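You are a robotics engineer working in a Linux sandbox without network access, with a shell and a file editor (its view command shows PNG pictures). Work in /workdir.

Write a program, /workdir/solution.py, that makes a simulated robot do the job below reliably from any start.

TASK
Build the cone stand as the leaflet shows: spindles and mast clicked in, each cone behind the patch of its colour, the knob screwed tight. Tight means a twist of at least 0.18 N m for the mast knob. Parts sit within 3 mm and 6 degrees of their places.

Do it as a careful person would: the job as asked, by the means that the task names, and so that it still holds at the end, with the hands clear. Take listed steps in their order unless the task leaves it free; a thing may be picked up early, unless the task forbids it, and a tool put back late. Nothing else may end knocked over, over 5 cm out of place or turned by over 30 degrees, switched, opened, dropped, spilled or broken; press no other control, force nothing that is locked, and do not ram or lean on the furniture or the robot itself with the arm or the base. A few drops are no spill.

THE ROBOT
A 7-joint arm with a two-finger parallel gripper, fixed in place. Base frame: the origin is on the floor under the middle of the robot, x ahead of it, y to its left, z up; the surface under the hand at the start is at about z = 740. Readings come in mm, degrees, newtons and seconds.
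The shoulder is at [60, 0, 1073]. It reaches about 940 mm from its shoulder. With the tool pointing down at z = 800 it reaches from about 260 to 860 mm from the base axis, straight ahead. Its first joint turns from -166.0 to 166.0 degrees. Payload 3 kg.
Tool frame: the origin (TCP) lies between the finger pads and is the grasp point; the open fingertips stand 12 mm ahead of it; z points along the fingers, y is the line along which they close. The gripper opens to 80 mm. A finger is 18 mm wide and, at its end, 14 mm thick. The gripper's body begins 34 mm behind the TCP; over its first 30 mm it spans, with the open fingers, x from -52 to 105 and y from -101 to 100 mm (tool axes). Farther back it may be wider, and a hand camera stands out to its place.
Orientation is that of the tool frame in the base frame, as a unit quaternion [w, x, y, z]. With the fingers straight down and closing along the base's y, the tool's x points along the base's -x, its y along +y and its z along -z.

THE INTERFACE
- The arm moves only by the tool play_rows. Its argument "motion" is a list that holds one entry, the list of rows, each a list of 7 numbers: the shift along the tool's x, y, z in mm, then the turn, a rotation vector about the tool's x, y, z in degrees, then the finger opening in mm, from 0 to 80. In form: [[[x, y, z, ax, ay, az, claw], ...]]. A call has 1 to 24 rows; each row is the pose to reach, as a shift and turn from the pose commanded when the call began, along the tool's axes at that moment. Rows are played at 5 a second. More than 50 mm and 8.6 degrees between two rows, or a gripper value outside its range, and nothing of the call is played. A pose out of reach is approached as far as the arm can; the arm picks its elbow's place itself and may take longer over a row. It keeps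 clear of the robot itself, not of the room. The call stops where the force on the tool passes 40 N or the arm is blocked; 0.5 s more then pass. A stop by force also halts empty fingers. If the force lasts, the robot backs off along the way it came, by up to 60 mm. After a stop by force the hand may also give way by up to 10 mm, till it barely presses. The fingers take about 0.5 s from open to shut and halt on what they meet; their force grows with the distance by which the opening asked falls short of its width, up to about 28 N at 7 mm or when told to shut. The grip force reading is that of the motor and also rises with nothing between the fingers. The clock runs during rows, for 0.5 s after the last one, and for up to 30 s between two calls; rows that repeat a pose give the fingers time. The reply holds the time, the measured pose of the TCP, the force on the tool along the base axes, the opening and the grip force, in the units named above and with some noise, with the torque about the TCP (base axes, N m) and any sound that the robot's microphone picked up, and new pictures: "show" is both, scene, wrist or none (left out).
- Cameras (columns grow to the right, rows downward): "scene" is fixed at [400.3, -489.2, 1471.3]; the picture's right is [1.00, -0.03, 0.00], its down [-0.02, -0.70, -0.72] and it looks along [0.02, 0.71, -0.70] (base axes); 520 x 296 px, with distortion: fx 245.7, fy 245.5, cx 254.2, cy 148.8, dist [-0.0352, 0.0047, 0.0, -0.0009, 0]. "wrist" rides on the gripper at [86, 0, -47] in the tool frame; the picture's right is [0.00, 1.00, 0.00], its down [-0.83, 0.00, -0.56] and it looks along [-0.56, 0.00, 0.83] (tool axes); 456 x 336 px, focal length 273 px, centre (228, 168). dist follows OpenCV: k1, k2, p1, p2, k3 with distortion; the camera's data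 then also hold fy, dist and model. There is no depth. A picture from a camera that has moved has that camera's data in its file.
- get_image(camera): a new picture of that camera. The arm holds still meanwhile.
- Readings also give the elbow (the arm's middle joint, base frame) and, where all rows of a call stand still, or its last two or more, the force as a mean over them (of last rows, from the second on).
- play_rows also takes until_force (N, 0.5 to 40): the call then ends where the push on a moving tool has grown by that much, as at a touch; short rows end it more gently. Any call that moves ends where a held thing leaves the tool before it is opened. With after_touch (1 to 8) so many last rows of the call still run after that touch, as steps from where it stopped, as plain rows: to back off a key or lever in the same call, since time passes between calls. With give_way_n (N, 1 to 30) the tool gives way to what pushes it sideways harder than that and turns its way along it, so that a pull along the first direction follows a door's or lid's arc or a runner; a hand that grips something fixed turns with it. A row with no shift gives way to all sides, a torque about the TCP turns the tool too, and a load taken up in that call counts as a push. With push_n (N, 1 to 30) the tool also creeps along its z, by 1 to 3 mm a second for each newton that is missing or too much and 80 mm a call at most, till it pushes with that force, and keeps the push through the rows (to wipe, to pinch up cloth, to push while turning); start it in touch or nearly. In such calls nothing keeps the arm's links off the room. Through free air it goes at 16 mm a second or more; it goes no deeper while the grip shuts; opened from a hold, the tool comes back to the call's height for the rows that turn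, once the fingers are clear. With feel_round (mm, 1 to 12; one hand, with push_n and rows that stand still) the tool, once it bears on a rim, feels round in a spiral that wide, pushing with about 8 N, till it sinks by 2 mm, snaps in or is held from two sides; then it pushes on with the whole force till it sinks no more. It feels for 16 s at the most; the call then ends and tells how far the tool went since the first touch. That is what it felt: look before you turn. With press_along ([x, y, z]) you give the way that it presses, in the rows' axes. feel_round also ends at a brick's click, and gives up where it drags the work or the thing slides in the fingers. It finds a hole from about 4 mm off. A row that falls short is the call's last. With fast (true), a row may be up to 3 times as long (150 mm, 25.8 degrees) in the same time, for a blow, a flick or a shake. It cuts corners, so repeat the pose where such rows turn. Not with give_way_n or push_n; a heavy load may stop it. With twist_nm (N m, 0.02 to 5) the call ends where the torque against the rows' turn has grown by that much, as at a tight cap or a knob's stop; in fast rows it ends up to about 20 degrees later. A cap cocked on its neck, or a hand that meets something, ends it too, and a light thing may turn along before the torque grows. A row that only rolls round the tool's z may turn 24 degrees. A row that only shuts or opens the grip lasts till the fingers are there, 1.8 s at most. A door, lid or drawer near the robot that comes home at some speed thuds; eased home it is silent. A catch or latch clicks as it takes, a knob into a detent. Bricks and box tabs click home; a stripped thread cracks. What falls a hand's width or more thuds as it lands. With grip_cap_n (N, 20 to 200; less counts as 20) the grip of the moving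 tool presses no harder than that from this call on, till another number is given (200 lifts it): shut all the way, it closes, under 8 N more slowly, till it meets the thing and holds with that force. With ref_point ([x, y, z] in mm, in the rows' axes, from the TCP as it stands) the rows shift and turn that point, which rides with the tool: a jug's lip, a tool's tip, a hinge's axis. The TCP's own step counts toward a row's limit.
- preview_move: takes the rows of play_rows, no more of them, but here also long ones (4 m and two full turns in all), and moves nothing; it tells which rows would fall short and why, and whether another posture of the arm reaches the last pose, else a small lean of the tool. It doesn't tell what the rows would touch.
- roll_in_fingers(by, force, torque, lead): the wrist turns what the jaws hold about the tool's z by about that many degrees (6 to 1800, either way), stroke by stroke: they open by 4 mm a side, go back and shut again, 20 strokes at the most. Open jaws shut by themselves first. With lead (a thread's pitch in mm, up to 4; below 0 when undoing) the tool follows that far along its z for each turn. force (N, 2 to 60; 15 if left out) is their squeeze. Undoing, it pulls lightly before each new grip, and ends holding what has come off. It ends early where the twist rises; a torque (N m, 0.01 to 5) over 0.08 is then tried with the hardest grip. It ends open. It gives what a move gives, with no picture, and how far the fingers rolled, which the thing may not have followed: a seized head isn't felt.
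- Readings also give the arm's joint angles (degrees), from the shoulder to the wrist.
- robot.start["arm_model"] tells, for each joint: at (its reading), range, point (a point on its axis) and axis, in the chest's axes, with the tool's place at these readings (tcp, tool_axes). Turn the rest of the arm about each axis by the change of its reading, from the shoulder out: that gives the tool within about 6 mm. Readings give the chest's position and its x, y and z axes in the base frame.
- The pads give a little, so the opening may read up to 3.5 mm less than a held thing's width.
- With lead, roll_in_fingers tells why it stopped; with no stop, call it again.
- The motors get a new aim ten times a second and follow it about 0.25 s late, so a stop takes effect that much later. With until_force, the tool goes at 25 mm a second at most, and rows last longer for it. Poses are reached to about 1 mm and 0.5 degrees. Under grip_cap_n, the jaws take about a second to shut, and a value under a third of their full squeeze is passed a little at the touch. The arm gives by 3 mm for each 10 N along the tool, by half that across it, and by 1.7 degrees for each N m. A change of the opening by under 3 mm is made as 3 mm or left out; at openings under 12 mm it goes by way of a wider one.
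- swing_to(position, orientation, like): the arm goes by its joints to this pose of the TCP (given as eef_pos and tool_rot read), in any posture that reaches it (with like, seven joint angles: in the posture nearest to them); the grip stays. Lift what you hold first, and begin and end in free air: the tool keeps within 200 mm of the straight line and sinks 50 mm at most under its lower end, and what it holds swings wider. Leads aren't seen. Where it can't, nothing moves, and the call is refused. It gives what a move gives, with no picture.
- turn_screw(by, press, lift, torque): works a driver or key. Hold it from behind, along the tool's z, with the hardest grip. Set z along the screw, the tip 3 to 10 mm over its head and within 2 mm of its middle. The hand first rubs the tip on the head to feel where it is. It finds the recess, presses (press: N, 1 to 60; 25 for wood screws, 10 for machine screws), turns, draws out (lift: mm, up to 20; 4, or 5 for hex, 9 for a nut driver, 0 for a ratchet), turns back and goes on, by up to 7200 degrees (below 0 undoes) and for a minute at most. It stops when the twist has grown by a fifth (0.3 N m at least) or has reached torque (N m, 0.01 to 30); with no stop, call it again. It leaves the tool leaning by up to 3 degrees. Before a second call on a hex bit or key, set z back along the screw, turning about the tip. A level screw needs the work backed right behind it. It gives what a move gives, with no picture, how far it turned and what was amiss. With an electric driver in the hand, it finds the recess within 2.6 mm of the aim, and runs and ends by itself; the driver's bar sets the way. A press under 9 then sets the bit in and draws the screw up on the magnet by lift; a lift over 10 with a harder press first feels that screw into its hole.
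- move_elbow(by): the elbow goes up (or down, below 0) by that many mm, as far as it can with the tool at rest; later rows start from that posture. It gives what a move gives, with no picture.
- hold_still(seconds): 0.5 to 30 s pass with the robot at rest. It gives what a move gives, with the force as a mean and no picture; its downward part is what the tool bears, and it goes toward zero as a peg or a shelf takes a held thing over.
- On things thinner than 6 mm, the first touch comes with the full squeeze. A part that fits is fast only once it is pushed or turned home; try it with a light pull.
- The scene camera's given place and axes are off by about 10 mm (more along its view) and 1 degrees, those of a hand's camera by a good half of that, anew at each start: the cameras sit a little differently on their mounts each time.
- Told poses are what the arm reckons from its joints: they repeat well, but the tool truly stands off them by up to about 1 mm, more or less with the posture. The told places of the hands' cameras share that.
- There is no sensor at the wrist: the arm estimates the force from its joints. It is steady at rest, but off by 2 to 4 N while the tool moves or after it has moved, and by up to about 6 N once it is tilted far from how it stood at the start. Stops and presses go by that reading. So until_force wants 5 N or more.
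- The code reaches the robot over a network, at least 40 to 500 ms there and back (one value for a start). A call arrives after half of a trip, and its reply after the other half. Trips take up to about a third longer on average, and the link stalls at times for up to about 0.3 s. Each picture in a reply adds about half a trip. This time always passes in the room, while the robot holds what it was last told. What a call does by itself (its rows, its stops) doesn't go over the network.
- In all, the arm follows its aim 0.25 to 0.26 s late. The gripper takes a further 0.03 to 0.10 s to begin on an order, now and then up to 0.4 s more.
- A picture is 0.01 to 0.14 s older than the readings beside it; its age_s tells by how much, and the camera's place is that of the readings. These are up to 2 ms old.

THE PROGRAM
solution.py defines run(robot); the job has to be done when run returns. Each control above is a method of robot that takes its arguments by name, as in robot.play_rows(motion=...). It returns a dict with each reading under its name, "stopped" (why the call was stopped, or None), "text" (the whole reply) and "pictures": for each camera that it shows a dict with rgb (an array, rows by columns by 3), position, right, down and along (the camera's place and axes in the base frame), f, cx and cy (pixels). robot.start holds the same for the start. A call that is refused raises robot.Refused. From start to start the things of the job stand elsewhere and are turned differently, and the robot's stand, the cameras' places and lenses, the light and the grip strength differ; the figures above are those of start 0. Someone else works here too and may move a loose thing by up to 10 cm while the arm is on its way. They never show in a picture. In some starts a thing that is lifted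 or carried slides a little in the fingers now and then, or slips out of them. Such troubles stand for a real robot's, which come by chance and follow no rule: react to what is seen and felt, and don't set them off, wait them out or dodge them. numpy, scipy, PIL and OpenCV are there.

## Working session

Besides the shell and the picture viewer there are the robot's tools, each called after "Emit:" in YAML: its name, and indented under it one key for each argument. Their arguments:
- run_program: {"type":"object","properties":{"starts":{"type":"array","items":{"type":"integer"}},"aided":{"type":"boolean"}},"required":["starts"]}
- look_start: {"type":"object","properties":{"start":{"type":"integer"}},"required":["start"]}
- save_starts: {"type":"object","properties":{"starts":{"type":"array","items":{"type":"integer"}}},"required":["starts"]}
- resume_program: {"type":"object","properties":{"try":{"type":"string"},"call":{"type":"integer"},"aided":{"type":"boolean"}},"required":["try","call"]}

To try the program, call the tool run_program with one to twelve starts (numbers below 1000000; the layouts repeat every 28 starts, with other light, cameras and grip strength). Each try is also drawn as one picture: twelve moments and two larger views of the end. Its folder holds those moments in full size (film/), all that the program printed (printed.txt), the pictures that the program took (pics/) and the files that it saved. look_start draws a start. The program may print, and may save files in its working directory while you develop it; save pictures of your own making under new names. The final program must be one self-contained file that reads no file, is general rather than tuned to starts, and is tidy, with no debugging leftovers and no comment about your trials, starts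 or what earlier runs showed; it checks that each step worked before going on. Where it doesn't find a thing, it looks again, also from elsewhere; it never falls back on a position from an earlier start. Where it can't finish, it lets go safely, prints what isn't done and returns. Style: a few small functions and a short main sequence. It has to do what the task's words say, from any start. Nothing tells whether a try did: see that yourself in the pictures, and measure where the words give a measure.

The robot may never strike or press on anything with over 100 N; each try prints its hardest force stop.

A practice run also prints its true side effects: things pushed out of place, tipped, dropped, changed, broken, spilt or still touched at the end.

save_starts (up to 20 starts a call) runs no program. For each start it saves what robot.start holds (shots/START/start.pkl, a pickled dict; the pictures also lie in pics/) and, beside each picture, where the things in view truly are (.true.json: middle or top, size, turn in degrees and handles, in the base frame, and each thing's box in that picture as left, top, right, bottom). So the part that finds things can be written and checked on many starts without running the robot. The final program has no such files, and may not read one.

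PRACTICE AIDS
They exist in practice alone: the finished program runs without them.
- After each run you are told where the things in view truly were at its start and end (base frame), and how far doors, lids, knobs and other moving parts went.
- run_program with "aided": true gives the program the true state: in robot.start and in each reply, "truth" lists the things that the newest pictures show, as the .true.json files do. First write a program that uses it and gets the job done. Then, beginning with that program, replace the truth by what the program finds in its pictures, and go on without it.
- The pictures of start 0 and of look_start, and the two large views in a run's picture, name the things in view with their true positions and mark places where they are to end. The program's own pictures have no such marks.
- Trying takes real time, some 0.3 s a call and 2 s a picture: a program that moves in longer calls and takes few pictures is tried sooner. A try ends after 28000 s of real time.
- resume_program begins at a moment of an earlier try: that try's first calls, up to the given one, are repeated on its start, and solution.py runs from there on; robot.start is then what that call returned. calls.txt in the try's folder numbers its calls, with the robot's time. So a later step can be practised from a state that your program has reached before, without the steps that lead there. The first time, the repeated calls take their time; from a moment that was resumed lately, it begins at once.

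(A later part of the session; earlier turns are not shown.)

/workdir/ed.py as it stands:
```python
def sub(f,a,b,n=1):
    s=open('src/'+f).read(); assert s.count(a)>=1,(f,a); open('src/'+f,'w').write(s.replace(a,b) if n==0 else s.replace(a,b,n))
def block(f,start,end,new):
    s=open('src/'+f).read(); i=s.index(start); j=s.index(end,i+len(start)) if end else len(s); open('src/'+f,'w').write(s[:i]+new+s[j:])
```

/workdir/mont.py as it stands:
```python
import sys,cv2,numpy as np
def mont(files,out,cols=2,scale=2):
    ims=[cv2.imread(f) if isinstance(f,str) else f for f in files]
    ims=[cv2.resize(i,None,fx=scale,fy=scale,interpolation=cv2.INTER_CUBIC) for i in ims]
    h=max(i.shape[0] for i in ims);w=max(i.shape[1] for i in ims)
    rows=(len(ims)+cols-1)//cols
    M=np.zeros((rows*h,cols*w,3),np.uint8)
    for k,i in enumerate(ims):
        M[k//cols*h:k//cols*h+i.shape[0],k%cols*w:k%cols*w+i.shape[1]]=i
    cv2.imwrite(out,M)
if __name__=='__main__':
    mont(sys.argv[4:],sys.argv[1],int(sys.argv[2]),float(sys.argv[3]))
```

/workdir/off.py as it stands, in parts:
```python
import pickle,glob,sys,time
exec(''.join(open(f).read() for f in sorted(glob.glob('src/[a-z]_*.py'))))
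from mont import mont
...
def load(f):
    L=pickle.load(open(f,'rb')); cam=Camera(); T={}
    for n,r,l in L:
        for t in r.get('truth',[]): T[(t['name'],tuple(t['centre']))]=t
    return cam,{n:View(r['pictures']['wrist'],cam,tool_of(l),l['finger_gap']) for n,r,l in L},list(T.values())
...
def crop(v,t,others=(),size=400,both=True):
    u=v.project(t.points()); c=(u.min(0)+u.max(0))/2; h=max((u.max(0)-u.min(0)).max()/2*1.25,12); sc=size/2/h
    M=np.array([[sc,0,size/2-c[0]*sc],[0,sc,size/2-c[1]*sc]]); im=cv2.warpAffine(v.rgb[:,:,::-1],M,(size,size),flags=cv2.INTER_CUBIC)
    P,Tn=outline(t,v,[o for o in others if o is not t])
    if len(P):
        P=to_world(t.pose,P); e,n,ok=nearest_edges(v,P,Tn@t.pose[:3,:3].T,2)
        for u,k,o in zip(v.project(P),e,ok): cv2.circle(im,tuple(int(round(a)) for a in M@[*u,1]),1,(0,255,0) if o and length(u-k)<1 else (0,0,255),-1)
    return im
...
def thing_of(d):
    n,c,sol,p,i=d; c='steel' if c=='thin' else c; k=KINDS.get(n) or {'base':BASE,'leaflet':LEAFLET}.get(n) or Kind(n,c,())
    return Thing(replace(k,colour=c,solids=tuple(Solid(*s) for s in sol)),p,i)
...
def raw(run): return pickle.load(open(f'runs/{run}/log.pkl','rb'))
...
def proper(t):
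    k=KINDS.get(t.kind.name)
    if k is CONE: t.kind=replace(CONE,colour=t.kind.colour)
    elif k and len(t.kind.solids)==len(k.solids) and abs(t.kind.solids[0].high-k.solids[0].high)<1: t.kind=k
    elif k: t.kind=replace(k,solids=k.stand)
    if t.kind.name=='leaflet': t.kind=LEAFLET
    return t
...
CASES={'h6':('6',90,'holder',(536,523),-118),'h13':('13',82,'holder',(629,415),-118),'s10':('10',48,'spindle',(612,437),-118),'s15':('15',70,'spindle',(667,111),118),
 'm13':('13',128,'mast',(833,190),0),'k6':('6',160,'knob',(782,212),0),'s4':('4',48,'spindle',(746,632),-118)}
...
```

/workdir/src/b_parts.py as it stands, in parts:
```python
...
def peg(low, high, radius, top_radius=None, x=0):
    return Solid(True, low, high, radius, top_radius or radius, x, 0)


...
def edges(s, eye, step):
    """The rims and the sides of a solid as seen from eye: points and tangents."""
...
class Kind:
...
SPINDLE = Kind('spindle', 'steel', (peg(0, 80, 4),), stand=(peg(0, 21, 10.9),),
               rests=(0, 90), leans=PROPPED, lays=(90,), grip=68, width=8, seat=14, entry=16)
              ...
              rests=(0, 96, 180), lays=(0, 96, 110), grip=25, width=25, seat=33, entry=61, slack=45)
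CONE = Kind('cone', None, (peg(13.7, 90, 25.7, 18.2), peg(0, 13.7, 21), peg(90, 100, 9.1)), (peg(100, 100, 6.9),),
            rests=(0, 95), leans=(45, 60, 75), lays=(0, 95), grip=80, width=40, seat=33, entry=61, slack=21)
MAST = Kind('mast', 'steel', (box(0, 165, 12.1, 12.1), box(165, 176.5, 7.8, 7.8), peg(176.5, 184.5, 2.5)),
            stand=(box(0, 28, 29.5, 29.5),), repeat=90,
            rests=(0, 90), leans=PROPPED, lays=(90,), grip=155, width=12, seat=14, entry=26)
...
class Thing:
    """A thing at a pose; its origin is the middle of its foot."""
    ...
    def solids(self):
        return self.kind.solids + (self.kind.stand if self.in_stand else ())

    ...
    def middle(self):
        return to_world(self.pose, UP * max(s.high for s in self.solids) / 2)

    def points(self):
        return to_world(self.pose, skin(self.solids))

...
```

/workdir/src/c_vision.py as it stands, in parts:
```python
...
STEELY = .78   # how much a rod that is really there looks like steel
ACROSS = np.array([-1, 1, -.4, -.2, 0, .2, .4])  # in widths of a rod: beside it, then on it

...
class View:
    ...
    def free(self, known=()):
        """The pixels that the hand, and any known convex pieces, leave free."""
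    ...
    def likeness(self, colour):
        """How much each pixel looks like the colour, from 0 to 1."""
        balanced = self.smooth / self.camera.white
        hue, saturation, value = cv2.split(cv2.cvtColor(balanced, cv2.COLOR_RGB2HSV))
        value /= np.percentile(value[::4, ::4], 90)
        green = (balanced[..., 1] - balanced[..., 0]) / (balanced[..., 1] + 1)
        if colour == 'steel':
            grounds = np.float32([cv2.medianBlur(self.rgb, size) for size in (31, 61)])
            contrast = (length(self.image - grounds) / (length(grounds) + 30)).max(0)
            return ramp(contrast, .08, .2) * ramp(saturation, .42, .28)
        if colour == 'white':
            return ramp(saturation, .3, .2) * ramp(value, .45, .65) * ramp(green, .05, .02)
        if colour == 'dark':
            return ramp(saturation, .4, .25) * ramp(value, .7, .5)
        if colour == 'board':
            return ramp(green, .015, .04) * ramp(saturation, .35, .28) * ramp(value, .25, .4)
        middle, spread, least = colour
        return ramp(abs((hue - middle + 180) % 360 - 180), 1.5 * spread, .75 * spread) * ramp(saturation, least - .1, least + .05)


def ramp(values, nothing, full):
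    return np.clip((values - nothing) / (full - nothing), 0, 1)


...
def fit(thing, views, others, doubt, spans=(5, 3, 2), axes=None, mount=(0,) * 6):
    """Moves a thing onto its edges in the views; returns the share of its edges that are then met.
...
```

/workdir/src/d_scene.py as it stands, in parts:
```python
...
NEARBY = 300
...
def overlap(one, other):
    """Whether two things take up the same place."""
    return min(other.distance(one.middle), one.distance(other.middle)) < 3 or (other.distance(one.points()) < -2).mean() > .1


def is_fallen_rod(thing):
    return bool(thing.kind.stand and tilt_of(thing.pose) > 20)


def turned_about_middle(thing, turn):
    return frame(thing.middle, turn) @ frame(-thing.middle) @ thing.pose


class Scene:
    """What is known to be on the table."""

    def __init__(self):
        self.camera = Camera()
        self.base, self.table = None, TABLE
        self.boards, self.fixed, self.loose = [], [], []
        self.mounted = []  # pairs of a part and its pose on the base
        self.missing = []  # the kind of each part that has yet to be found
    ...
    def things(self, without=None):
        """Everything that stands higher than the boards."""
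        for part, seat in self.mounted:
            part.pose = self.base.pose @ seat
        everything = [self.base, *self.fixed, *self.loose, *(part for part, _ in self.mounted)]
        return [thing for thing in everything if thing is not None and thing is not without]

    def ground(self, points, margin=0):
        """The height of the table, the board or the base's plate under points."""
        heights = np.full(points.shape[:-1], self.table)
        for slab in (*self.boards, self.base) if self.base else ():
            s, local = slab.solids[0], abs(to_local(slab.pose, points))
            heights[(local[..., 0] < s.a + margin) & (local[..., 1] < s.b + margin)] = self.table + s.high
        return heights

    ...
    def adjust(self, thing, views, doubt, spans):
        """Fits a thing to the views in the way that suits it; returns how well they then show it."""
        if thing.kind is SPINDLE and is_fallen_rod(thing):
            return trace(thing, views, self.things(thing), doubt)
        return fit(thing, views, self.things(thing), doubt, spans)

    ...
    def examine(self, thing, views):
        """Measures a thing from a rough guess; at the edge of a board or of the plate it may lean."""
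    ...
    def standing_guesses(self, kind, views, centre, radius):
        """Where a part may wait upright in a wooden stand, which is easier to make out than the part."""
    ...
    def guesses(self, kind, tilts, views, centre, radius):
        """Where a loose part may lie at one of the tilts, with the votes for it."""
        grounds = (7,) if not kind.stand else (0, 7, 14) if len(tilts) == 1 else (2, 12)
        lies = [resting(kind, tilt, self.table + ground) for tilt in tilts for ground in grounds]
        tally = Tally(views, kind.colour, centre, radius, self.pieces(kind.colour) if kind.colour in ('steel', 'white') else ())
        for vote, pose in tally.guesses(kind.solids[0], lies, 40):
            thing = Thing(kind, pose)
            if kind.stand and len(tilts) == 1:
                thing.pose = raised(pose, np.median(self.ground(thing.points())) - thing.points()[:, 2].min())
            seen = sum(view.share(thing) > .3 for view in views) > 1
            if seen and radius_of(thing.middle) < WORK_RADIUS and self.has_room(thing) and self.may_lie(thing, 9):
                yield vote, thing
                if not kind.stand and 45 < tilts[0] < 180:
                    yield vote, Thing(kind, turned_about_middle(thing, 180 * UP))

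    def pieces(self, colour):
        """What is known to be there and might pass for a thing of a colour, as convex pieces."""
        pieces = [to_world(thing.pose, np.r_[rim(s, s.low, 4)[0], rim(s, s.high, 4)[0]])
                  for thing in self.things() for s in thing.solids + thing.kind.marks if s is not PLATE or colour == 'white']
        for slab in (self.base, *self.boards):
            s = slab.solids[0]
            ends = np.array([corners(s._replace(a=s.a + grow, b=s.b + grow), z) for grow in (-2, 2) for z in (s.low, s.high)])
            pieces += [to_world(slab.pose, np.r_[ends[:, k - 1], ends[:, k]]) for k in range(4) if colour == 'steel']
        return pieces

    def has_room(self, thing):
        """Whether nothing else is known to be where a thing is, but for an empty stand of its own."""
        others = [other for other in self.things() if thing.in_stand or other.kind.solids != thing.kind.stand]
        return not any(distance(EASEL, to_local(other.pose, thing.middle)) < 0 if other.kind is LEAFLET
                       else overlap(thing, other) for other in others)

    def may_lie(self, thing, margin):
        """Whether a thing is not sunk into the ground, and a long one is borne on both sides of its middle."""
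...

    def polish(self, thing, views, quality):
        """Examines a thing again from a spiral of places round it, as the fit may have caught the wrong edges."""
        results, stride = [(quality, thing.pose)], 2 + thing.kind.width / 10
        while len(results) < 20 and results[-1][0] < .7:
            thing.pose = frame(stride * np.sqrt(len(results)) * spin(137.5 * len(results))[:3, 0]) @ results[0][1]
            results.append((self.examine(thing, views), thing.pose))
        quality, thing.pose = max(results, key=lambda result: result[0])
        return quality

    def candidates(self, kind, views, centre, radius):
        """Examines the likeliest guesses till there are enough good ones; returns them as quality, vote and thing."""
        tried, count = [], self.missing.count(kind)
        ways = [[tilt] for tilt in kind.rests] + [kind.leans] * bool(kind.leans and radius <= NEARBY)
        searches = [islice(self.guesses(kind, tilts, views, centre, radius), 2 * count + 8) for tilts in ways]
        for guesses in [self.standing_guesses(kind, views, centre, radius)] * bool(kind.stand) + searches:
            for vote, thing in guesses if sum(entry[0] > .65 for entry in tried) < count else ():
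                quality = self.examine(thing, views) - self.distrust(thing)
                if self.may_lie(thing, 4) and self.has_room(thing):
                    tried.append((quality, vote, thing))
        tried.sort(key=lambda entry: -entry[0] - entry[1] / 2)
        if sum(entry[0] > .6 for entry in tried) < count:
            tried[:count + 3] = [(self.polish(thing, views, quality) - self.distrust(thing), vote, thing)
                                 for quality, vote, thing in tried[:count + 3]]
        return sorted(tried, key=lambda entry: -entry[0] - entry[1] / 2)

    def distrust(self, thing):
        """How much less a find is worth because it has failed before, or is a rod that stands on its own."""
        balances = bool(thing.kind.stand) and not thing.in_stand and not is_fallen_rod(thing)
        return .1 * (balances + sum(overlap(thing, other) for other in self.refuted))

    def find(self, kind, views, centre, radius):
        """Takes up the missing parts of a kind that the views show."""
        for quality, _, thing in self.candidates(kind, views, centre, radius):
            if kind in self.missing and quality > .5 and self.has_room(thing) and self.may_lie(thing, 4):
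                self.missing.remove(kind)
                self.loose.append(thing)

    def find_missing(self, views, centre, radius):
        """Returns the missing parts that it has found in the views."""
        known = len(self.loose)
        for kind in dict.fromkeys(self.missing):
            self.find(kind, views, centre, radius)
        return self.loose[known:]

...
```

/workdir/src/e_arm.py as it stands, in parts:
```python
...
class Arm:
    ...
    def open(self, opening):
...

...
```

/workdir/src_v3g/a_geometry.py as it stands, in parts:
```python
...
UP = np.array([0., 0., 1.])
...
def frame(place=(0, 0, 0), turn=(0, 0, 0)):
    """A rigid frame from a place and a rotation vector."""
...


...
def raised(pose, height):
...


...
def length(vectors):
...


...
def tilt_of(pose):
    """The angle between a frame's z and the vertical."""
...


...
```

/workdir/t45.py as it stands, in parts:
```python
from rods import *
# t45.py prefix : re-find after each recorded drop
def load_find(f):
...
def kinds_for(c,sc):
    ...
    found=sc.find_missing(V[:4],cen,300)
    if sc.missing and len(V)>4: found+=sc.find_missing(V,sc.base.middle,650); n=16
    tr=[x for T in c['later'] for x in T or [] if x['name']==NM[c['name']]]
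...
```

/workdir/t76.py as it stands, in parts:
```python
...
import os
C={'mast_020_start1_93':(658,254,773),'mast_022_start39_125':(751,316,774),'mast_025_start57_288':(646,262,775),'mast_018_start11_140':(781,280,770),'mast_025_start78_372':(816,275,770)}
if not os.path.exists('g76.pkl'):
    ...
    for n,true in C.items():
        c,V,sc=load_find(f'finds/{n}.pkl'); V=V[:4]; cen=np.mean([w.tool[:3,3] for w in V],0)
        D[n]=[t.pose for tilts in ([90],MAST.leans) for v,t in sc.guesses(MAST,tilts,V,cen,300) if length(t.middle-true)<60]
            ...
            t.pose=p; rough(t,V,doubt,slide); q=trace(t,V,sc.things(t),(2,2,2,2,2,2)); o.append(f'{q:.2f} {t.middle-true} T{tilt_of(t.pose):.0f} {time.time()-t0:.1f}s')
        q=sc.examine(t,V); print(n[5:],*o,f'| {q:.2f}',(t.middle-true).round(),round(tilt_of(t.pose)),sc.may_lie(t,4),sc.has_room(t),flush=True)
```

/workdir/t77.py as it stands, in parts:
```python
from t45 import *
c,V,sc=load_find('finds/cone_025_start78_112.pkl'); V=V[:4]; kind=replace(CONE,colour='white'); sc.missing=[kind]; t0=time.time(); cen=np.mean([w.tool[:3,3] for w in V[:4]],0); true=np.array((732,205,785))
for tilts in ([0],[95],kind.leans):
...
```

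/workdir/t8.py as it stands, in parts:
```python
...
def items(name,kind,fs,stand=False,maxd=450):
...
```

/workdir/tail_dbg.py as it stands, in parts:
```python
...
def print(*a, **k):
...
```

```bash
cd /workdir; export OMP_NUM_THREADS=1; cat > t78.py <<'P'
from t45 import *
C={'mast_020_start1_93':(658,254,773),'mast_025_start57_288':(646,262,775),'mast_025_start78_372':(816,275,770),'cone_025_start78_112':(732,205,785)}
D=pickle.load(open('g76.pkl','rb'))
def evolve(sc,t,V,seed,N=80):
    dice=np.random.default_rng(seed); size=t.kind.solids[0].high; R=[(0,t.pose)]; others=sc.things(t)
    for i in range(N):
        t.pose=R[dice.integers(min(3,len(R)))][1]
        t.pose=frame(dice.normal(size=3)*(5,5,6))@turned_about_middle(t,dice.normal(size=3)*(10,10,7))@frame(dice.normal()*size/8*UP,dice.normal()*30*UP)
        t.pose=raised(t.pose,-(t.points()[:,2]-sc.ground(t.points())).min())
        q=fit(t,V,others,(8,8,5,6,6,6),(12,8,5,3,2))-.2*(not sc.may_lie(t,4))
        R=sorted(R+[(q,t.pose)],key=lambda r:-r[0])
        if R[0][0]>.72: break
    t.pose=R[0][1]; return R[0][0],i
for n,true in C.items():
    c,V,sc=load_find(f'finds/{n}.pkl'); V=V[:4]; kind=MAST if n in D else replace(CONE,colour='white'); cen=np.mean([w.tool[:3,3] for w in V[:4]],0)
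    for p in D.get(n) or [t.pose for v,t in sc.guesses(kind,kind.leans,V,cen,300) if length(t.middle-true)<60][:2]:
      for seed in (0,1):
        t=Thing(kind,p); t0=time.time(); q,i=evolve(sc,t,V,seed); a=f'{q:.2f} n{i} {(t.middle-true).round()} T{tilt_of(t.pose):.0f} {time.time()-t0:.0f}s'
        q=sc.examine(t,V); print(n,a,f'| {q:.2f}',(t.middle-true).round(),round(tilt_of(t.pose)),sc.may_lie(t,4),sc.has_room(t),flush=True)
P
timeout 570 python3 t78.py
```

```text
mast_020_start1_93 0.34 n79 [ 8. 36.  9.] T91 5s | 0.41 [-7. 12. 21.] 82 True True
mast_020_start1_93 0.38 n79 [-18.   1.  45.] T126 5s | 0.41 [-21.  -6.  42.] 152 False True
mast_020_start1_93 0.39 n79 [-14.  10.  51.] T133 5s | 0.44 [-15.   7.  47.] 53 True True
mast_020_start1_93 0.32 n79 [ 9. 43. 13.] T120 5s | 0.43 [10. 37.  2.] 114 False True
mast_025_start57_288 0.30 n79 [ -6. -12.  25.] T112 5s | 0.38 [ 3. -2. 21.] 89 False True
mast_025_start57_288 0.31 n79 [ -0. -51. -24.] T90 5s | 0.63 [-25. -74. -30.] 90 False False
mast_025_start57_288 0.34 n79 [20. 39. 11.] T111 6s | 0.31 [23. 33. 24.] 109 False True
mast_025_start57_288 0.37 n79 [13. 38. 56.] T148 6s | 0.44 [21. 55. 31.] 146 False False
mast_025_start78_372 0.30 n79 [17. 46. 30.] T120 5s | 0.33 [26. 46.  2.] 135 False True
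mast_025_start78_372 0.34 n79 [-1. 18.  1.] T84 5s | 0.37 [-5. 14.  3.] 79 False True
mast_025_start78_372 0.31 n79 [-19.  16.  36.] T122 5s | 0.32 [-8. 13. 14.] 107 True True
mast_025_start78_372 0.30 n79 [-49.  -4.  37.] T122 5s | 0.29 [-46. -10.  34.] 148 False True
cone_025_start78_112 0.70 n79 [ 1. -0.  2.] T65 5s | 0.72 [ 1. -0.  2.] 65 True True
cone_025_start78_112 0.71 n79 [ 1. -0.  2.] T65 5s | 0.71 [ 1. -0.  2.] 66 True True
```

```bash
cd /workdir; export OMP_NUM_THREADS=1; rm -rf /tmp/src_old; cp -r src /tmp/src_old; python3 - <<'P'
from ed import *
block('d_scene.py','    def polish(','    def candidates','''    def polish(self, thing, views, quality):
        """Tries a thing at poses round the best so far, as the fit may have caught the wrong edges."""
        first, tries, dice = (quality, thing.pose), [(0, thing.pose)], np.random.default_rng(0)
        while len(tries) < (25 if thing.kind is SPINDLE else 80) and tries[0][0] < .72:
            thing.pose = tries[dice.integers(min(3, len(tries)))][1]
            along = frame(dice.normal() * thing.kind.solids[0].high / 8 * UP, dice.normal() * 30 * UP)
            thing.pose = frame(5 * dice.normal(size=3)) @ turned_about_middle(thing, 9 * dice.normal(size=3)) @ along
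            thing.pose = raised(thing.pose, (self.ground(thing.points()) - thing.points()[:, 2]).max())
            score = self.adjust(thing, views, (8, 8, 5, 6, 6, 6), (12, 8, 5, 3, 2)) - .2 * (not self.may_lie(thing, 4))
            tries = sorted([*tries, (score, thing.pose)], key=lambda entry: -entry[0])
        thing.pose = tries[0][1]
        quality, thing.pose = max(first, (self.examine(thing, views), thing.pose), key=lambda entry: entry[0])
        return quality

''')
sub('b_parts.py',"MAST = Kind('mast', 'steel'","MAST = Kind('mast', 'dull steel'")
sub('c_vision.py',"if colour == 'steel':","if colour in STEELS:")
sub('c_vision.py',"            return ramp(contrast, .08, .2) * ramp(saturation, .42, .28)\n","""            grey = ramp(saturation, .42, .28) if colour == 'steel' else ramp(saturation, .5, .36) * ramp(value, 1, .8)
            return ramp(contrast, .08, .2) * grey
""")
sub('c_vision.py',"ACROSS =","STEELS = ('steel', 'dull steel')\nACROSS =")
sub('d_scene.py',"in ('steel', 'white')","in (*STEELS, 'white')")
sub('d_scene.py',"for k in range(4) if colour == 'steel']","for k in range(4) if colour in STEELS]")
P
sed -i 's/if sc.missing and len(V)>4:/if sc.missing and len(V)>4 and not os.environ.get("NEAR"):/; s/^from rods import \*/from rods import *\nimport os/' t45.py; grep -n "def proper" -A6 off.py | head -3
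export NEAR=1; (python3 t45.py mast_018_start{11,13,3,10}_ mast_020_start{15,1,27,2,6,12}_ > m1.out 2>&1 &); timeout 575 python3 t45.py mast_022_start{31,39,42,52,54} mast_025_start{57,62,78} > m2.out 2>&1; cat m1.out m2.out | cut -c1-120
```

```text
63:def proper(t):
64-    k=KINDS.get(t.kind.name)
65-    if k is CONE: t.kind=replace(CONE,colour=t.kind.colour)
mast_018_start10_113 4 ['[779. 130. 841.] T0 q0.86 ?'] 49s 
mast_018_start11_140 4 ['[781. 280. 770.] T80 q0.84 ?'] 31s 
mast_018_start11_169 4 ['[469. 492. 755.] T90 q0.84 ?'] 10s 
mast_018_start13_122 4 ['[823. 205. 746.] T90 q0.91 ?'] 11s 
mast_018_start3_78 4 ['[929. 298. 752.] T94 q0.86 ?'] 19s 
mast_020_start12_307 4 [] 42s []
mast_020_start15_368 4 ['[740. 125. 762.] T90 q0.79 ?'] 22s 
mast_020_start1_93 4 ['[659. 255. 774.] T75 q0.91 [-1. -1. -2.] T75'] 23s 
mast_020_start27_470 4 ['[832. 169. 751.] T94 q0.85 ?'] 7s 
mast_022_start31_130 4 ['[908. 299. 748.] T90 q0.83 ?'] 15s 
mast_022_start39_125 4 ['[751. 315. 774.] T73 q0.86 [-0.  1. -0.] T73'] 21s 
mast_022_start42_146 4 [] 49s []
mast_022_start52_231 4 ['[868. 327. 746.] T90 q0.88 ?'] 18s 
mast_022_start54_126 4 ['[849. 310. 748.] T90 q0.83 [-2. -1. -2.] T90'] 16s 
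mast_025_start57_288 4 ['[646. 263. 776.] T72 q0.84 [ 0. -1. -1.] T72'] 33s 
mast_025_start62_186 4 ['[743. 387. 750.] T93 q0.82 [-0.  0. -0.] T93'] 15s 
mast_025_start78_372 4 [] 52s []
```

```bash
cd /workdir; export OMP_NUM_THREADS=1 NEAR=1; (python3 t45.py cone dish guidebar > r1.out 2>&1 &); timeout 578 python3 t45.py holder spindle > r2.out 2>&1; wc -l r1.out r2.out; ls finds | sed 's/_.*//' | uniq -c
```

```text
   65 r1.out
   78 r2.out
  143 total
     35 cone
     17 dish
     13 guidebar
     25 holder
     16 knob
     30 mast
     71 spindle
```

```bash
cd /workdir; export OMP_NUM_THREADS=1 NEAR=1; grep -E '4 \[\]|q0\.[0-6]' r1.out r2.out | cut -c8-140; tail -1 r2.out | cut -c1-40; (python3 t26.py s15 m13 k6 s4 m6 c9 c15 c12 m31 m52 m39 s38 c51 s68 s68b s68c s62 > t26.out 2>&1 &) ; timeout 500 python3 t45.py spindle_022_start5 spindle_025 > r3.out;  grep -E '4 \[\]|q0\.[0-6]' r3.out | cut -c1-140; cat t26.out
```

```text
cone_018_start0_87 4 ['[787.  12. 772.] T95 q0.62 [ 0. -0. -3.] T95'] 5s 
cone_018_start15_127 4 ['[688. 428. 785.] T110 q0.62 ?'] 19s 
cone_018_start4_101 4 [] 12s [((751.0, 169.0, 762.0), 95), ((752.0, 169.0, 806.0), 95)]
cone_020_start12_257 4 ['[717.  24. 771.] T93 q0.59 [ 1.  1. -2.] T95'] 7s 
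cone_020_start13_212 4 ['[653. 102. 763.] T95 q0.63 [-0.  1. -2.] T95'] 4s 
cone_020_start16_136 4 [] 0s [((603.0, 201.0, 761.0), 95), ((603.0, 201.0, 806.0), 95), ((606.0, 205.0, 761.0), 95), ((695.0, 77.0, 8
cone_020_start27_252 4 [] 2s [((-53.0, -1051.0, 21.0), 95), ((738.0, -53.0, 769.0), 95)]
cone_020_start27_288 4 ['[736. -54. 771.] T95 q0.63 [-1.  0. -2.] T95'] 6s 
cone_020_start9_223 4 ['[730. 185. 766.] T85 q0.63 [ 0. -1.  0.] T89'] 4s 
cone_022_start31_119 4 [] 0s []
cone_022_start47_234 4 [] 0s []
cone_022_start51_193 4 ['[672. 226. 761.] T91 q0.63 [-1.  3. -0.] T95'] 3s 
cone_025_start78_112 4 [] 0s [((732.0, 205.0, 785.0), 65)]
dish_018_start5_51 4 ['[504. 242. 744.] T0 q0.67 ?'] 0s 
spindle_017_start7_31 4 [] 36s []
spindle_018_start4_25 4 ['[745. 635. 744.] T90 q0.65 [ 2. -5. -0.] T90'] 18s 
spindle_018_start4_40 4 ['[515. 637. 788.] T0 q0.66 [ 1. -1. -0.] T0'] 23s 
spindle_020_start27_26 4 [] 27s []
spindle_020_start2_152 4 [] 26s [((445.0, 422.0, 752.0), 90), ((446.0, 423.0, 797.0), 90), ((646.0, 163.0, 758.0), 90), ((646.0, 163.
spindle_022_start35_48 4 ['[761. 394. 755.] T113 q0.68 [-2.  2. -1.] T74'] 20s 
spindle_022_start39_25 4 ['[715. 469. 753.] T108 q0.69 [-1.  0. -1.] T76'] 5s 
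spindle_022_start39_62 4 ['[463. 626. 788.] T0 q0.65 [ 0.  0. -0.] T0'] 23s 
spindle_022_start45_25 4 ['[550. 534. 790.] T0 q0.66 ?'] 24s 
spindle_022_start45_39 4 [] 26s []
spindle_022_start52_35 4 ['[730. 450. 74
spindle_022_start54_25 4 [] 23s [((567.0, 426.0, 744.0), 90)]
spindle_025_start71_32 4 [] 26s [((497.0, 461.0, 799.0), 35)]
s15 ['plan 37 z8 tw0 lean50 op20 T90 (31s)']
m13 ['push [-14.  47.] lean10 roll170 (14s)', 'plan 30 z8 tw-20 lean1 op31 T90 (6s)']
k6 ['NO PUSH']
s4 ['NO PUSH']
m6 ['plan 30 z81 tw55 lean9 op72 T90 (6s)']
c9 ['plan 21 z40 tw20 lean7 op74 T95 (52s)']
c15 ['plan 16 z40 tw0 lean11 op61 T0 (1s)']
```

```bash
cd /workdir; export OMP_NUM_THREADS=1 NEAR=1; sed -i "s#glob.glob('src/\[a-z\]_\*.py')#glob.glob(__import__('os').environ.get('SRC','src')+'/[a-z]_*.py')#" off.py; SRC=src_v3g timeout 500 python3 t45.py cone_018_start4_101 cone_020_start27_252 spindle_017_start7_31 spindle_020_start27_26 spindle_020_start2_152 spindle_022_start45_39 spindle_022_start54_25 | cut -c1-120;  cat t26.out | tail -n +8
```

```text
cone_018_start4_101 4 ['[751. 171. 763.] T95 q0.61 [ 0. -2. -1.] T95'] 6s 
cone_020_start27_252 4 [] 0s [((-53.0, -1051.0, 21.0), 95), ((738.0, -53.0, 769.0), 95)]
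spindle_017_start7_31 4 [] 22s []
spindle_020_start27_26 4 [] 23s []
spindle_020_start2_152 4 [] 23s [((445.0, 422.0, 752.0), 90), ((446.0, 423.0, 797.0), 90), ((646.0, 163.0, 758.0), 90), 
spindle_022_start45_39 4 [] 20s []
spindle_022_start54_25 4 ['[593. 569. 786.] T0 q0.67 [ 0.  0. -1.] T0'] 22s 
c12 ['plan 17 z24 tw0 lean3 op63 T95 (63s)']
m31 ['plan 26 z8 tw0 lean10 op24 T90 (4s)']
m52 ['push [-229. -243.] lean10 roll71 (30s)', 'plan 13 z81 tw0 lean2 op25 T90 (3s)']
m39 ['NO PUSH']
s38 ['plan 23 z8 tw55 lean0 op57 T90 (27s)']
c51 ['NO PUSH']
s68 ['plan 19 z40 tw20 lean0 op29 T90 (14s)']
```

```bash
cd /workdir; export OMP_NUM_THREADS=1 NEAR=1; cat > t79.py <<'P'
from t45 import *
for n in sys.argv[1:]:
    c,V,sc=load_find(f'finds/{n}.pkl'); V=V[:4]; sc.missing=kinds_for(c,sc); cen=np.mean([w.tool[:3,3] for w in V[:4]],0); print(n,c['line'][:200])
    for kind in sc.missing:
        _p=sc.polish
        def pol(t,v,q):
            m=t.middle; r=_p(t,v,q); print('   polish',m.round(),round(q,2),'->',t.middle.round(),round(tilt_of(t.pose)),round(r,2)); return r
        sc.polish=pol
        for q,v,t in sc.candidates(kind,V,cen,300)[:4]: print(' ',kind.colour,round(q,2),round(v,2),t.middle.round(),round(tilt_of(t.pose)),sc.has_room(t),sc.may_lie(t,4))
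P
python3 t79.py cone_018_start4_101 spindle_022_start54_25; echo OLD; SRC=src_v3g python3 t79.py cone_018_start4_101 spindle_022_start54_25; tail -3 t26.out
```

```text
cone_018_start4_101 [450]   find cone #101 ['[751.8 170.2 760.6] T93 true[-0.8 -1.2  1.4] T95']  
   polish [752. 175. 772.] 0.42 -> [752. 175. 772.] 75 0.42
   polish [754. 199. 799.] 0.26 -> [759. 186. 787.] 23 0.41
  (np.float32(333.36478), 12, 0.3) 0.42 0.57 [752. 175. 772.] 75 True True
  (np.float32(333.36478), 12, 0.3) 0.41 0.41 [759. 186. 787.] 23 True False
spindle_022_start54_25 [90]   find spindle #25 ['[592.9 569.  786.1] T0 true[0.1 0.  1.9] T0']  
   polish [593. 569. 789.] 0.55 -> [600. 552. 789.] 2 0.68
   polish [298. 467. 789.] 0.28 -> [298. 467. 789.] 0 0.28
   polish [522. 632. 789.] 0.14 -> [521. 626. 787.] 2 0.35
   polish [596. 537. 789.] 0.22 -> [600. 551. 782.] 4 0.6
  steel 0.58 0.71 [600. 552. 789.] 2 False True
  steel 0.5 0.26 [600. 551. 782.] 4 False False
  steel 0.25 0.5 [521. 626. 787.] 2 True True
  steel 0.28 0.41 [298. 467. 789.] 0 True True
OLD
cone_018_start4_101 [450]   find cone #101 ['[751.8 170.2 760.6] T93 true[-0.8 -1.2  1.4] T95']  
   polish [752. 169. 757.] 0.53 -> [751. 171. 763.] 95 0.6
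   polish [753. 172. 762.] 0.45 -> [753. 172. 760.] 76 0.48
   polish [754. 199. 799.] 0.26 -> [754. 175. 797.] 2 0.31
  (np.float32(333.36478), 12, 0.3) 0.6 0.61 [751. 171. 763.] 95 True True
  (np.float32(333.36478), 12, 0.3) 0.48 0.61 [753. 172. 760.] 76 True True
  (np.float32(333.36478), 12, 0.3) 0.31 0.41 [754. 175. 797.] 2 True True
spindle_022_start54_25 [90]   find spindle #25 ['[592.9 569.  786.1] T0 true[0.1 0.  1.9] T0']  
   polish [593. 569. 789.] 0.55 -> [593. 569. 786.] 0 0.72
   polish [298. 467. 789.] 0.28 -> [302. 468. 792.] 0 0.32
   polish [522. 632. 789.] 0.14 -> [529. 623. 789.] 0 0.35
   polish [600. 539. 789.] 0.28 -> [601. 552. 789.] 1 0.62
  steel 0.62 0.66 [593. 569. 786.] 0 True True
  steel 0.52 0.2 [601. 552. 789.] 1 False True
  steel 0.32 0.41 [302. 468. 792.] 0 True True
  steel 0.25 0.5 [529. 623. 789.] 0 True True
s68b ['plan 18 z41 tw0 lean4 op20 T90 (11s)']
s68c ['plan 18 z23 tw0 lean0 op20 T90 (11s)']
s62 ['plan 36 z8 tw55 lean30 op41 T90 (17s)']
```

```bash
cd /workdir; export OMP_NUM_THREADS=1 NEAR=1; python3 - <<'P'
from ed import *
block('d_scene.py','    def polish(','    def candidates','''    def polish(self, thing, views):
        """Tries a thing at poses round the best so far, as the fit may have caught the wrong edges."""
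        tries, dice = [(0, thing.pose)], np.random.default_rng(0)
        while len(tries) < (25 if thing.kind is SPINDLE else 80) and tries[0][0] < .72:
            thing.pose = tries[dice.integers(min(3, len(tries)))][1]
            shift, turn, (slide, roll, _) = dice.uniform(.2, 1.3) * dice.normal(size=(3, 3))
            along = frame(slide * thing.kind.solids[0].high / 8 * UP, 30 * roll * UP)
            thing.pose = frame(5 * shift) @ turned_about_middle(thing, 9 * turn) @ along
            thing.pose = raised(thing.pose, (self.ground(thing.points()) - thing.points()[:, 2]).max())
            score = self.adjust(thing, views, (8, 8, 5, 6, 6, 6), (12, 8, 5, 3, 2)) - self.distrust(thing)
            tries = sorted([*tries, (score, thing.pose)], key=lambda entry: -entry[0])
        thing.pose = tries[0][1]
        return self.examine(thing, views) - self.distrust(thing)

''')
block('d_scene.py','    def candidates','    def find_missing','''    def candidates(self, kind, views, centre, radius):
        """Examines the likeliest guesses till there are enough good ones; returns pairs of quality and thing."""
        tried, count = [], self.missing.count(kind)
        ways = [[tilt] for tilt in kind.rests] + [kind.leans] * bool(kind.leans and radius <= NEARBY)
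        searches = [islice(self.guesses(kind, tilts, views, centre, radius), 2 * count + 8) for tilts in ways]
        for guesses in [self.standing_guesses(kind, views, centre, radius)] * bool(kind.stand) + searches:
            for vote, thing in guesses if sum(entry.quality > .65 for entry in tried) < count else ():
                tried.append(Find(self.examine(thing, views) - self.distrust(thing), vote, thing))
        if sum(entry.quality > .6 for entry in tried) < count:
            for _, vote, thing in ranked(tried)[:count + 3]:
                twin = Thing(kind, thing.pose, thing.in_stand)
                tried.append(Find(self.polish(twin, views), vote, twin))
        return ranked(tried)

    def distrust(self, thing):
        """How much less a find is worth because it cannot be there, has failed before, or is a rod standing free."""
        impossible = not (self.has_room(thing) and self.may_lie(thing, 4))
        balances = bool(thing.kind.stand) and not thing.in_stand and not is_fallen_rod(thing)
        return .35 * impossible + .1 * (balances + sum(overlap(thing, other) for other in self.refuted))

    def find(self, kind, views, centre, radius):
        """Takes up the missing parts of a kind that the views show."""
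        for quality, _, thing in self.candidates(kind, views, centre, radius):
            if kind in self.missing and quality > .5 and self.has_room(thing) and self.may_lie(thing, 4):
                self.missing.remove(kind)
                self.loose.append(thing)

''')
sub('d_scene.py','returns pairs of quality and thing','returns all, the best first')
sub('d_scene.py','''class Scene:''','''Find = namedtuple('Find', 'quality vote thing')


def ranked(finds):
    return sorted(finds, key=lambda find: -find.quality - find.vote / 2)


class Scene:''')
P
sed -i 's/def pol(t,v,q):/def pol(t,v):/; s/r=_p(t,v,q)/r=_p(t,v)/; s/,round(q,2),.->./,"->"/' t79.py; (python3 t45.py mast_018_start{11,13,3,10}_ mast_020_start{15,1,27,2,6,12}_ mast_022_start{31,39,42,52,54} mast_025_start{57,62,78} > m1.out 2>&1 &);  python3 t79.py cone_018_start4_101 spindle_022_start54_25; python3 t77.py | tail -1;  timeout 400 python3 t45.py cone knob dish guidebar holder > r1.out 2>&1; wc -l r1.out; grep -E '4 \[\]|q0\.[0-6]|Err' r1.out | cut -c1-120;  cat m1.out | cut -c1-100
```

```text
cone_018_start4_101 [450]   find cone #101 ['[751.8 170.2 760.6] T93 true[-0.8 -1.2  1.4] T95']  
   polish [752. 175. 772.] -> [754. 173. 759.] 83 0.12
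   polish [752. 169. 757.] -> [752. 172. 762.] 91 0.55
   polish [754. 199. 799.] -> [758. 192. 790.] 22 0.45
   polish [753. 172. 762.] -> [753. 174. 769.] 77 0.44
  (np.float32(333.36478), 12, 0.3) 0.55 0.61 [752. 172. 762.] 91 True True
  (np.float32(333.36478), 12, 0.3) 0.44 0.61 [753. 174. 769.] 77 True True
  (np.float32(333.36478), 12, 0.3) 0.42 0.57 [752. 175. 772.] 75 True True
  (np.float32(333.36478), 12, 0.3) 0.45 0.41 [758. 192. 790.] 22 True True
spindle_022_start54_25 [90]   find spindle #25 ['[592.9 569.  786.1] T0 true[0.1 0.  1.9] T0']  
   polish [593. 569. 789.] -> [593. 569. 787.] 0 0.61
   polish [298. 467. 789.] -> [298. 454. 786.] 8 0.3
   polish [522. 632. 789.] -> [523. 633. 793.] 7 0.21
   polish [596. 537. 789.] -> [597. 543. 789.] 0 0.34
  steel 0.61 0.71 [593. 569. 787.] 0 True True
  steel 0.55 0.71 [593. 569. 789.] 0 True True
  steel 0.3 0.41 [298. 454. 786.] 8 True True
  steel 0.28 0.41 [298. 467. 789.] 0 True True
[(array([732.85, 204.69, 787.13]), np.float64(65.25971325069935))] 24.109557151794434
106 r1.out
cone_018_start0_87 4 ['[787.  12. 772.] T95 q0.62 [ 0. -0. -3.] T95'] 3s 
cone_018_start15_127 4 [] 14s [((799.0, 86.0, 767.0), 87)]
cone_018_start4_101 4 ['[752. 172. 762.] T91 q0.57 [-1. -3. -0.] T95'] 15s 
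cone_020_start12_257 4 ['[717.  24. 771.] T93 q0.59 [ 1.  1. -2.] T95'] 4s 
cone_020_start13_212 4 ['[653. 102. 763.] T95 q0.63 [-0.  1. -2.] T95'] 3s 
cone_020_start16_136 4 [] 0s [((603.0, 201.0, 761.0), 95), ((603.0, 201.0, 806.0), 95), ((606.0, 205.0, 761.0), 95), ((6
cone_020_start27_252 4 [] 2s [((-53.0, -1051.0, 21.0), 95), ((738.0, -53.0, 769.0), 95)]
cone_020_start27_288 4 ['[736. -54. 771.] T95 q0.63 [-1.  0. -2.] T95'] 6s 
cone_020_start9_223 4 ['[730. 185. 766.] T85 q0.63 [ 0. -1.  0.] T89'] 4s 
cone_022_start31_119 4 [] 0s []
cone_022_start47_234 4 [] 0s []
cone_022_start51_193 4 ['[672. 226. 761.] T91 q0.63 [-1.  3. -0.] T95'] 3s 
cone_025_start78_112 4 [] 0s [((732.0, 205.0, 785.0), 65)]
dish_018_start5_51 4 ['[504. 242. 744.] T0 q0.67 ?'] 0s 
knob_018_start0_130 4 [] 1s [((496.0, -435.0, 10.0), 180)]
knob_020_start27_544 4 ['[524. 187. 749.] T43 q0.63 ?'] 10s 
mast_018_start10_113 4 ['[779. 130. 841.] T0 q0.86 ?'] 47s 
mast_018_start11_140 4 ['[781. 280. 770.] T80 q0.84 ?'] 35s 
mast_018_start11_169 4 ['[469. 492. 755.] T90 q0.84 ?'] 11s 
mast_018_start13_122 4 ['[823. 205. 746.] T90 q0.91 ?'] 12s 
mast_018_start3_78 4 ['[929. 298. 752.] T94 q0.86 ?'] 19s 
mast_020_start12_307 4 ['[601. 131. 847.] T0 q0.89 ?'] 44s 
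mast_020_start15_368 4 ['[740. 125. 762.] T90 q0.79 ?'] 21s 
```

```bash
cd /workdir; export OMP_NUM_THREADS=1 NEAR=1; grep cone_ r1.out | grep -o 'T[0-9]* q[0-9.]*' | sort | tr '\n' ';'; cat > t80.py <<'P'
from t45 import *
ims=[]
for n in sys.argv[1:]:
    c,V,sc=load_find(f'finds/{n}.pkl'); V=V[:4]; sc.missing=kinds_for(c,sc); cen=np.mean([w.tool[:3,3] for w in V[:4]],0)
    kind=sc.missing[0]; q,_,t=sc.candidates(kind,V,cen,300)[0]; print(n,q,t.middle,tilt_of(t.pose))
    ims+=[crop(v,t,sc.things(t),330) for v in V]
mont(ims,'v/a.png',4,1)
P
python3 t80.py cone_018_start0_87 cone_020_start13_212 cone_018_start15_127
```

```text
T0 q0.77;T0 q0.77;T0 q0.77;T0 q0.79;T0 q0.79;T0 q0.79;T0 q0.80;T0 q0.80;T0 q0.81;T0 q0.81;T0 q0.81;T0 q0.82;T0 q0.83;T0 q0.83;T0 q0.84;T0 q0.84;T0 q0.85;T0 q0.86;T0 q0.87;T1 q0.84;T64 q0.74;T75 q0.71;T85 q0.63;T91 q0.57;T91 q0.63;T93 q0.59;T95 q0.62;T95 q0.63;T95 q0.63;cone_018_start0_87 0.6204819277108434 [786.67  12.39 772.03] 94.99999999601555
cone_020_start13_212 0.6392572944297082 [653.11 102.42 762.74] 94.99999999762329
cone_018_start15_127 0.49230769230769234 [684.54 419.01 790.31] 49.50215853616555
```

View /workdir/v/a.png

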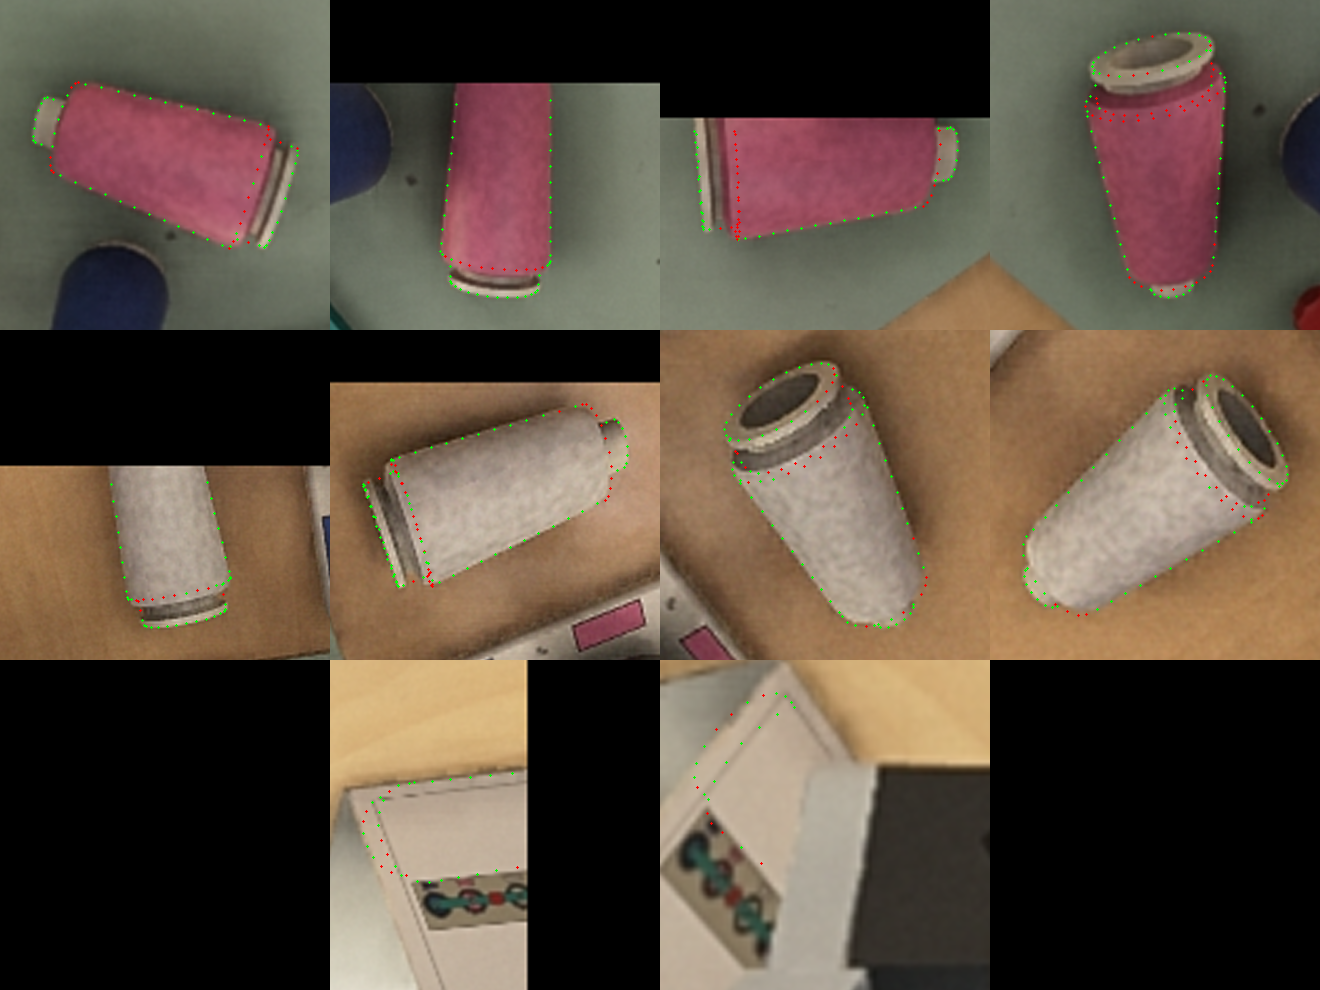

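```bash
cd /workdir; export OMP_NUM_THREADS=1 NEAR=1; cat m1.out | tail -n +8 | cut -c1-100; cat > t81.py <<'P'
from t45 import *
S=[]
for n in 'cone_018_start0_87 cone_020_start13_212 cone_020_start12_257 cone_020_start27_288 cone_020_start9_223 cone_022_start51_193 cone_018_start4_101 cone_017_start2_76 cone_018_start11_123 cone_020_start0_81 cone_020_start1_76 cone_022_start39_112 cone_022_start42_138 cone_022_start45_126'.split():
    c,V,sc=load_find(f'finds/{n}.pkl'); V=V[:4]; sc.missing=kinds_for(c,sc); cen=np.mean([w.tool[:3,3] for w in V[:4]],0)
    if not sc.missing: continue
    q,_,t=sc.candidates(sc.missing[0],V,cen,300)[0]; S.append((V,sc,t.pose))
def kind(p): return replace(CONE,solids=(peg(p[0],p[1],p[2],p[3]),peg(0,p[4],p[5]),peg(p[1],p[7],p[6])),marks=(peg(p[7],p[7],p[8]),peg(0,0,p[9])))
def score(k,show=False):
    Q=[]
    for V,sc,pose in S:
        t=Thing(k,pose); Q.append(fit(t,V,sc.things(),(2,2,2,2,2,2),(3,2,2)))
    if show: print(np.round(Q,2))
    return np.mean(Q)
score(CONE,True); p=np.array([11,89,25.7,18.2,3,21,9.1,100,6.9,16]); best=score(kind(p),True)
for step in (1.5,.7,.3):
    for i in range(len(p)):
        for s in (step,-step):
            while True:
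                r=p.copy(); r[i]+=s; q=score(kind(r))
                if q>best+.001: best,p=q,r
                else: break
    print(step,p,best,flush=True)
score(kind(p),True)
P
timeout 570 python3 t81.py
```

```text
mast_020_start1_93 4 ['[659. 255. 774.] T75 q0.91 [-1. -1. -2.] T75'] 19s 
mast_020_start27_470 4 ['[832. 169. 751.] T94 q0.85 ?'] 7s 
[0.61 0.65 0.59 0.65 0.65 0.63 0.57 0.88 0.83 0.78 0.82 0.87 0.78 0.8 ]
[0.78 0.77 0.55 0.84 0.75 0.71 0.7  0.79 0.78 0.77 0.79 0.79 0.73 0.73]
1.5 [11.  89.  25.7 18.2  3.  21.   9.1 98.5  6.9 16. ] 0.7556794097073415
0.7 [11.  88.3 25.7 18.2  3.7 21.7  9.1 99.2  6.9 16. ] 0.7783479342020039
0.3 [11.  88.6 25.4 18.2  3.7 21.7  9.1 99.2  6.9 16. ] 0.7826069209731277
[0.82 0.84 0.47 0.84 0.79 0.82 0.8  0.85 0.8  0.78 0.8  0.84 0.75 0.76]
```

```bash
cd /workdir; export OMP_NUM_THREADS=1 NEAR=1; python3 - <<'P'
from ed import *
sub('b_parts.py',"""CONE = Kind('cone', None, (peg(13.7, 90, 25.7, 18.2), peg(0, 13.7, 21), peg(90, 100, 9.1)), (peg(100, 100, 6.9),),
""","""CONE = Kind('cone', None, (peg(11.4, 89, 25.5, 18.2), peg(0, 3.7, 21.6), peg(89, 99.6, 9.1)),
            (peg(99.6, 99.6, 6.9), peg(0, 0, 16)),
""")
P
timeout 500 python3 t45.py cone > r1.out 2>&1; grep -v ' 0s' r1.out | cut -c6-110 | awk '{print}' ; grep -o "T0 q0.[0-9]* \[[^]]*\]" r1.out | tr '\n' ' '; cat m1.out | tail -n +10 | cut -c1-100
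```

```text
018_start0_87 4 ['[787.  13. 772.] T95 q0.80 [ 0. -1. -3.] T95'] 1s 
018_start15_127 4 ['[798.  86. 768.] T86 q0.78 [ 1. -0. -1.] T87'] 15s 
018_start4_101 4 ['[751. 172. 763.] T95 q0.74 [ 0. -3. -1.] T95'] 1s 
020_start12_257 4 ['[718.  23. 771.] T95 q0.75 [-0.  2. -2.] T95'] 2s 
020_start13_212 4 ['[653. 102. 762.] T95 q0.78 [-0.  1. -1.] T95'] 1s 
020_start15_204 4 ['[693.  56. 783.] T64 q0.78 [ 0.  0. -2.] T63'] 13s 
020_start27_252 4 [] 2s [((-53.0, -1051.0, 21.0), 95), ((738.0, -53.0, 769.0), 95)]
020_start27_288 4 ['[736. -54. 770.] T95 q0.81 [-1. -0. -1.] T95'] 4s 
020_start9_223 4 ['[729. 185. 768.] T87 q0.80 [ 1. -1. -2.] T89'] 2s 
022_start51_193 4 ['[672. 226. 762.] T95 q0.77 [-1.  3. -1.] T95'] 1s 
025_start61_139 4 ['[809. 138. 774.] T76 q0.78 [ 1.  0. -0.] T75'] 3s 
T0 q0.84 [-1. -0. -1.] T0 q0.73 [ 1. -0. -2.] T0 q0.78 [ 0. -1. -1.] T0 q0.77 [-0.  1. -1.] T0 q0.77 [ 1.  0. -1.] T0 q0.80 [ 0. -1. -1.] T0 q0.79 [-0.  1.  0.] T0 q0.83 [ 1. -0. -0.] T0 q0.81 [-0. -0. -0.] T0 q0.76 [-0. -1. -1.] T0 q0.73 [ 1. -2. -2.] T0 q0.80 [-0.  1. -0.] T0 q0.72 [-0. -1. -2.] T0 q0.83 [ 0. -0.  0.] T0 q0.75 [ 1.  0. -1.] T0 q0.82 [ 0. -0. -1.] T0 q0.78 [-1.  1. -1.] T0 q0.80 [-0.  1. -1.] T0 q0.77 [ 1. -1.  0.] mast_020_start2_205 4 [] 44s [((734.0, 254.0, 777.0), 112)]
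mast_020_start6_99 4 ['[780. 383. 750.] T94 q0.79 ?'] 23s 
mast_022_start31_130 4 ['[908. 299. 748.] T90 q0.83 ?'] 17s 
mast_022_start39_125 4 ['[751. 315. 774.] T73 q0.86 [-0.  1. -0.] T73'] 25s 
mast_022_start42_146 4 [] 59s []
```

```bash
cd /workdir; export OMP_NUM_THREADS=1; cat >> off.py <<'P'
CASES.update({'k61':('025_start61',205,'knob',(686,437),0),'k71':('025_start71',319,'knob',(747,-17),0),'m62':('025_start62',190,'mast',(743,387),0)})
P
python3 - <<'P'
import pickle,off
from off import *
D=pickle.load(open('cases.pkl','rb'))
for n in ('k61','k71','m62'):
    c=CASES[n]; L=raw(c[0]); off.raw=lambda r:None; d=L[c[1]]; del L
    T=[proper(thing_of(t)) for t in d['things']]; pk=lambda t:(t.kind.name,t.kind.colour,[tuple(s) for s in t.kind.solids],t.pose,t.in_stand)
    p=min((t for t in T[1:] if t.kind.name==c[2]),key=lambda t:length(t.middle[:2]-c[3])); print(n,p.middle,tilt_of(p.pose))
    D[n]=dict(base=T[0].pose,boards=d['boards'],fixed=[pk(t) for t in T[1:] if t is not p],part=pk(p),x=c[4])
pickle.dump(D,open('cases.pkl','wb'))
P
timeout 560 python3 t26.py h13 k6 m39 c51 k61 k71 m62
```

```text
k61 [686.06 438.67 749.62] 179.99999914622634
k71 [746.86 -17.54 763.53] 89.9999999978721
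m62 [743.26 387.16 750.29] 93.34920917798186
h13 ['NO PUSH']
k6 ['NO PUSH']
m39 ['NO PUSH']
c51 ['NO PUSH']
k61 ['NO PUSH']
k71 ['plan 31 z19 tw0 lean30 op41 T15 (28s)']
m62 ['NO PUSH']
```

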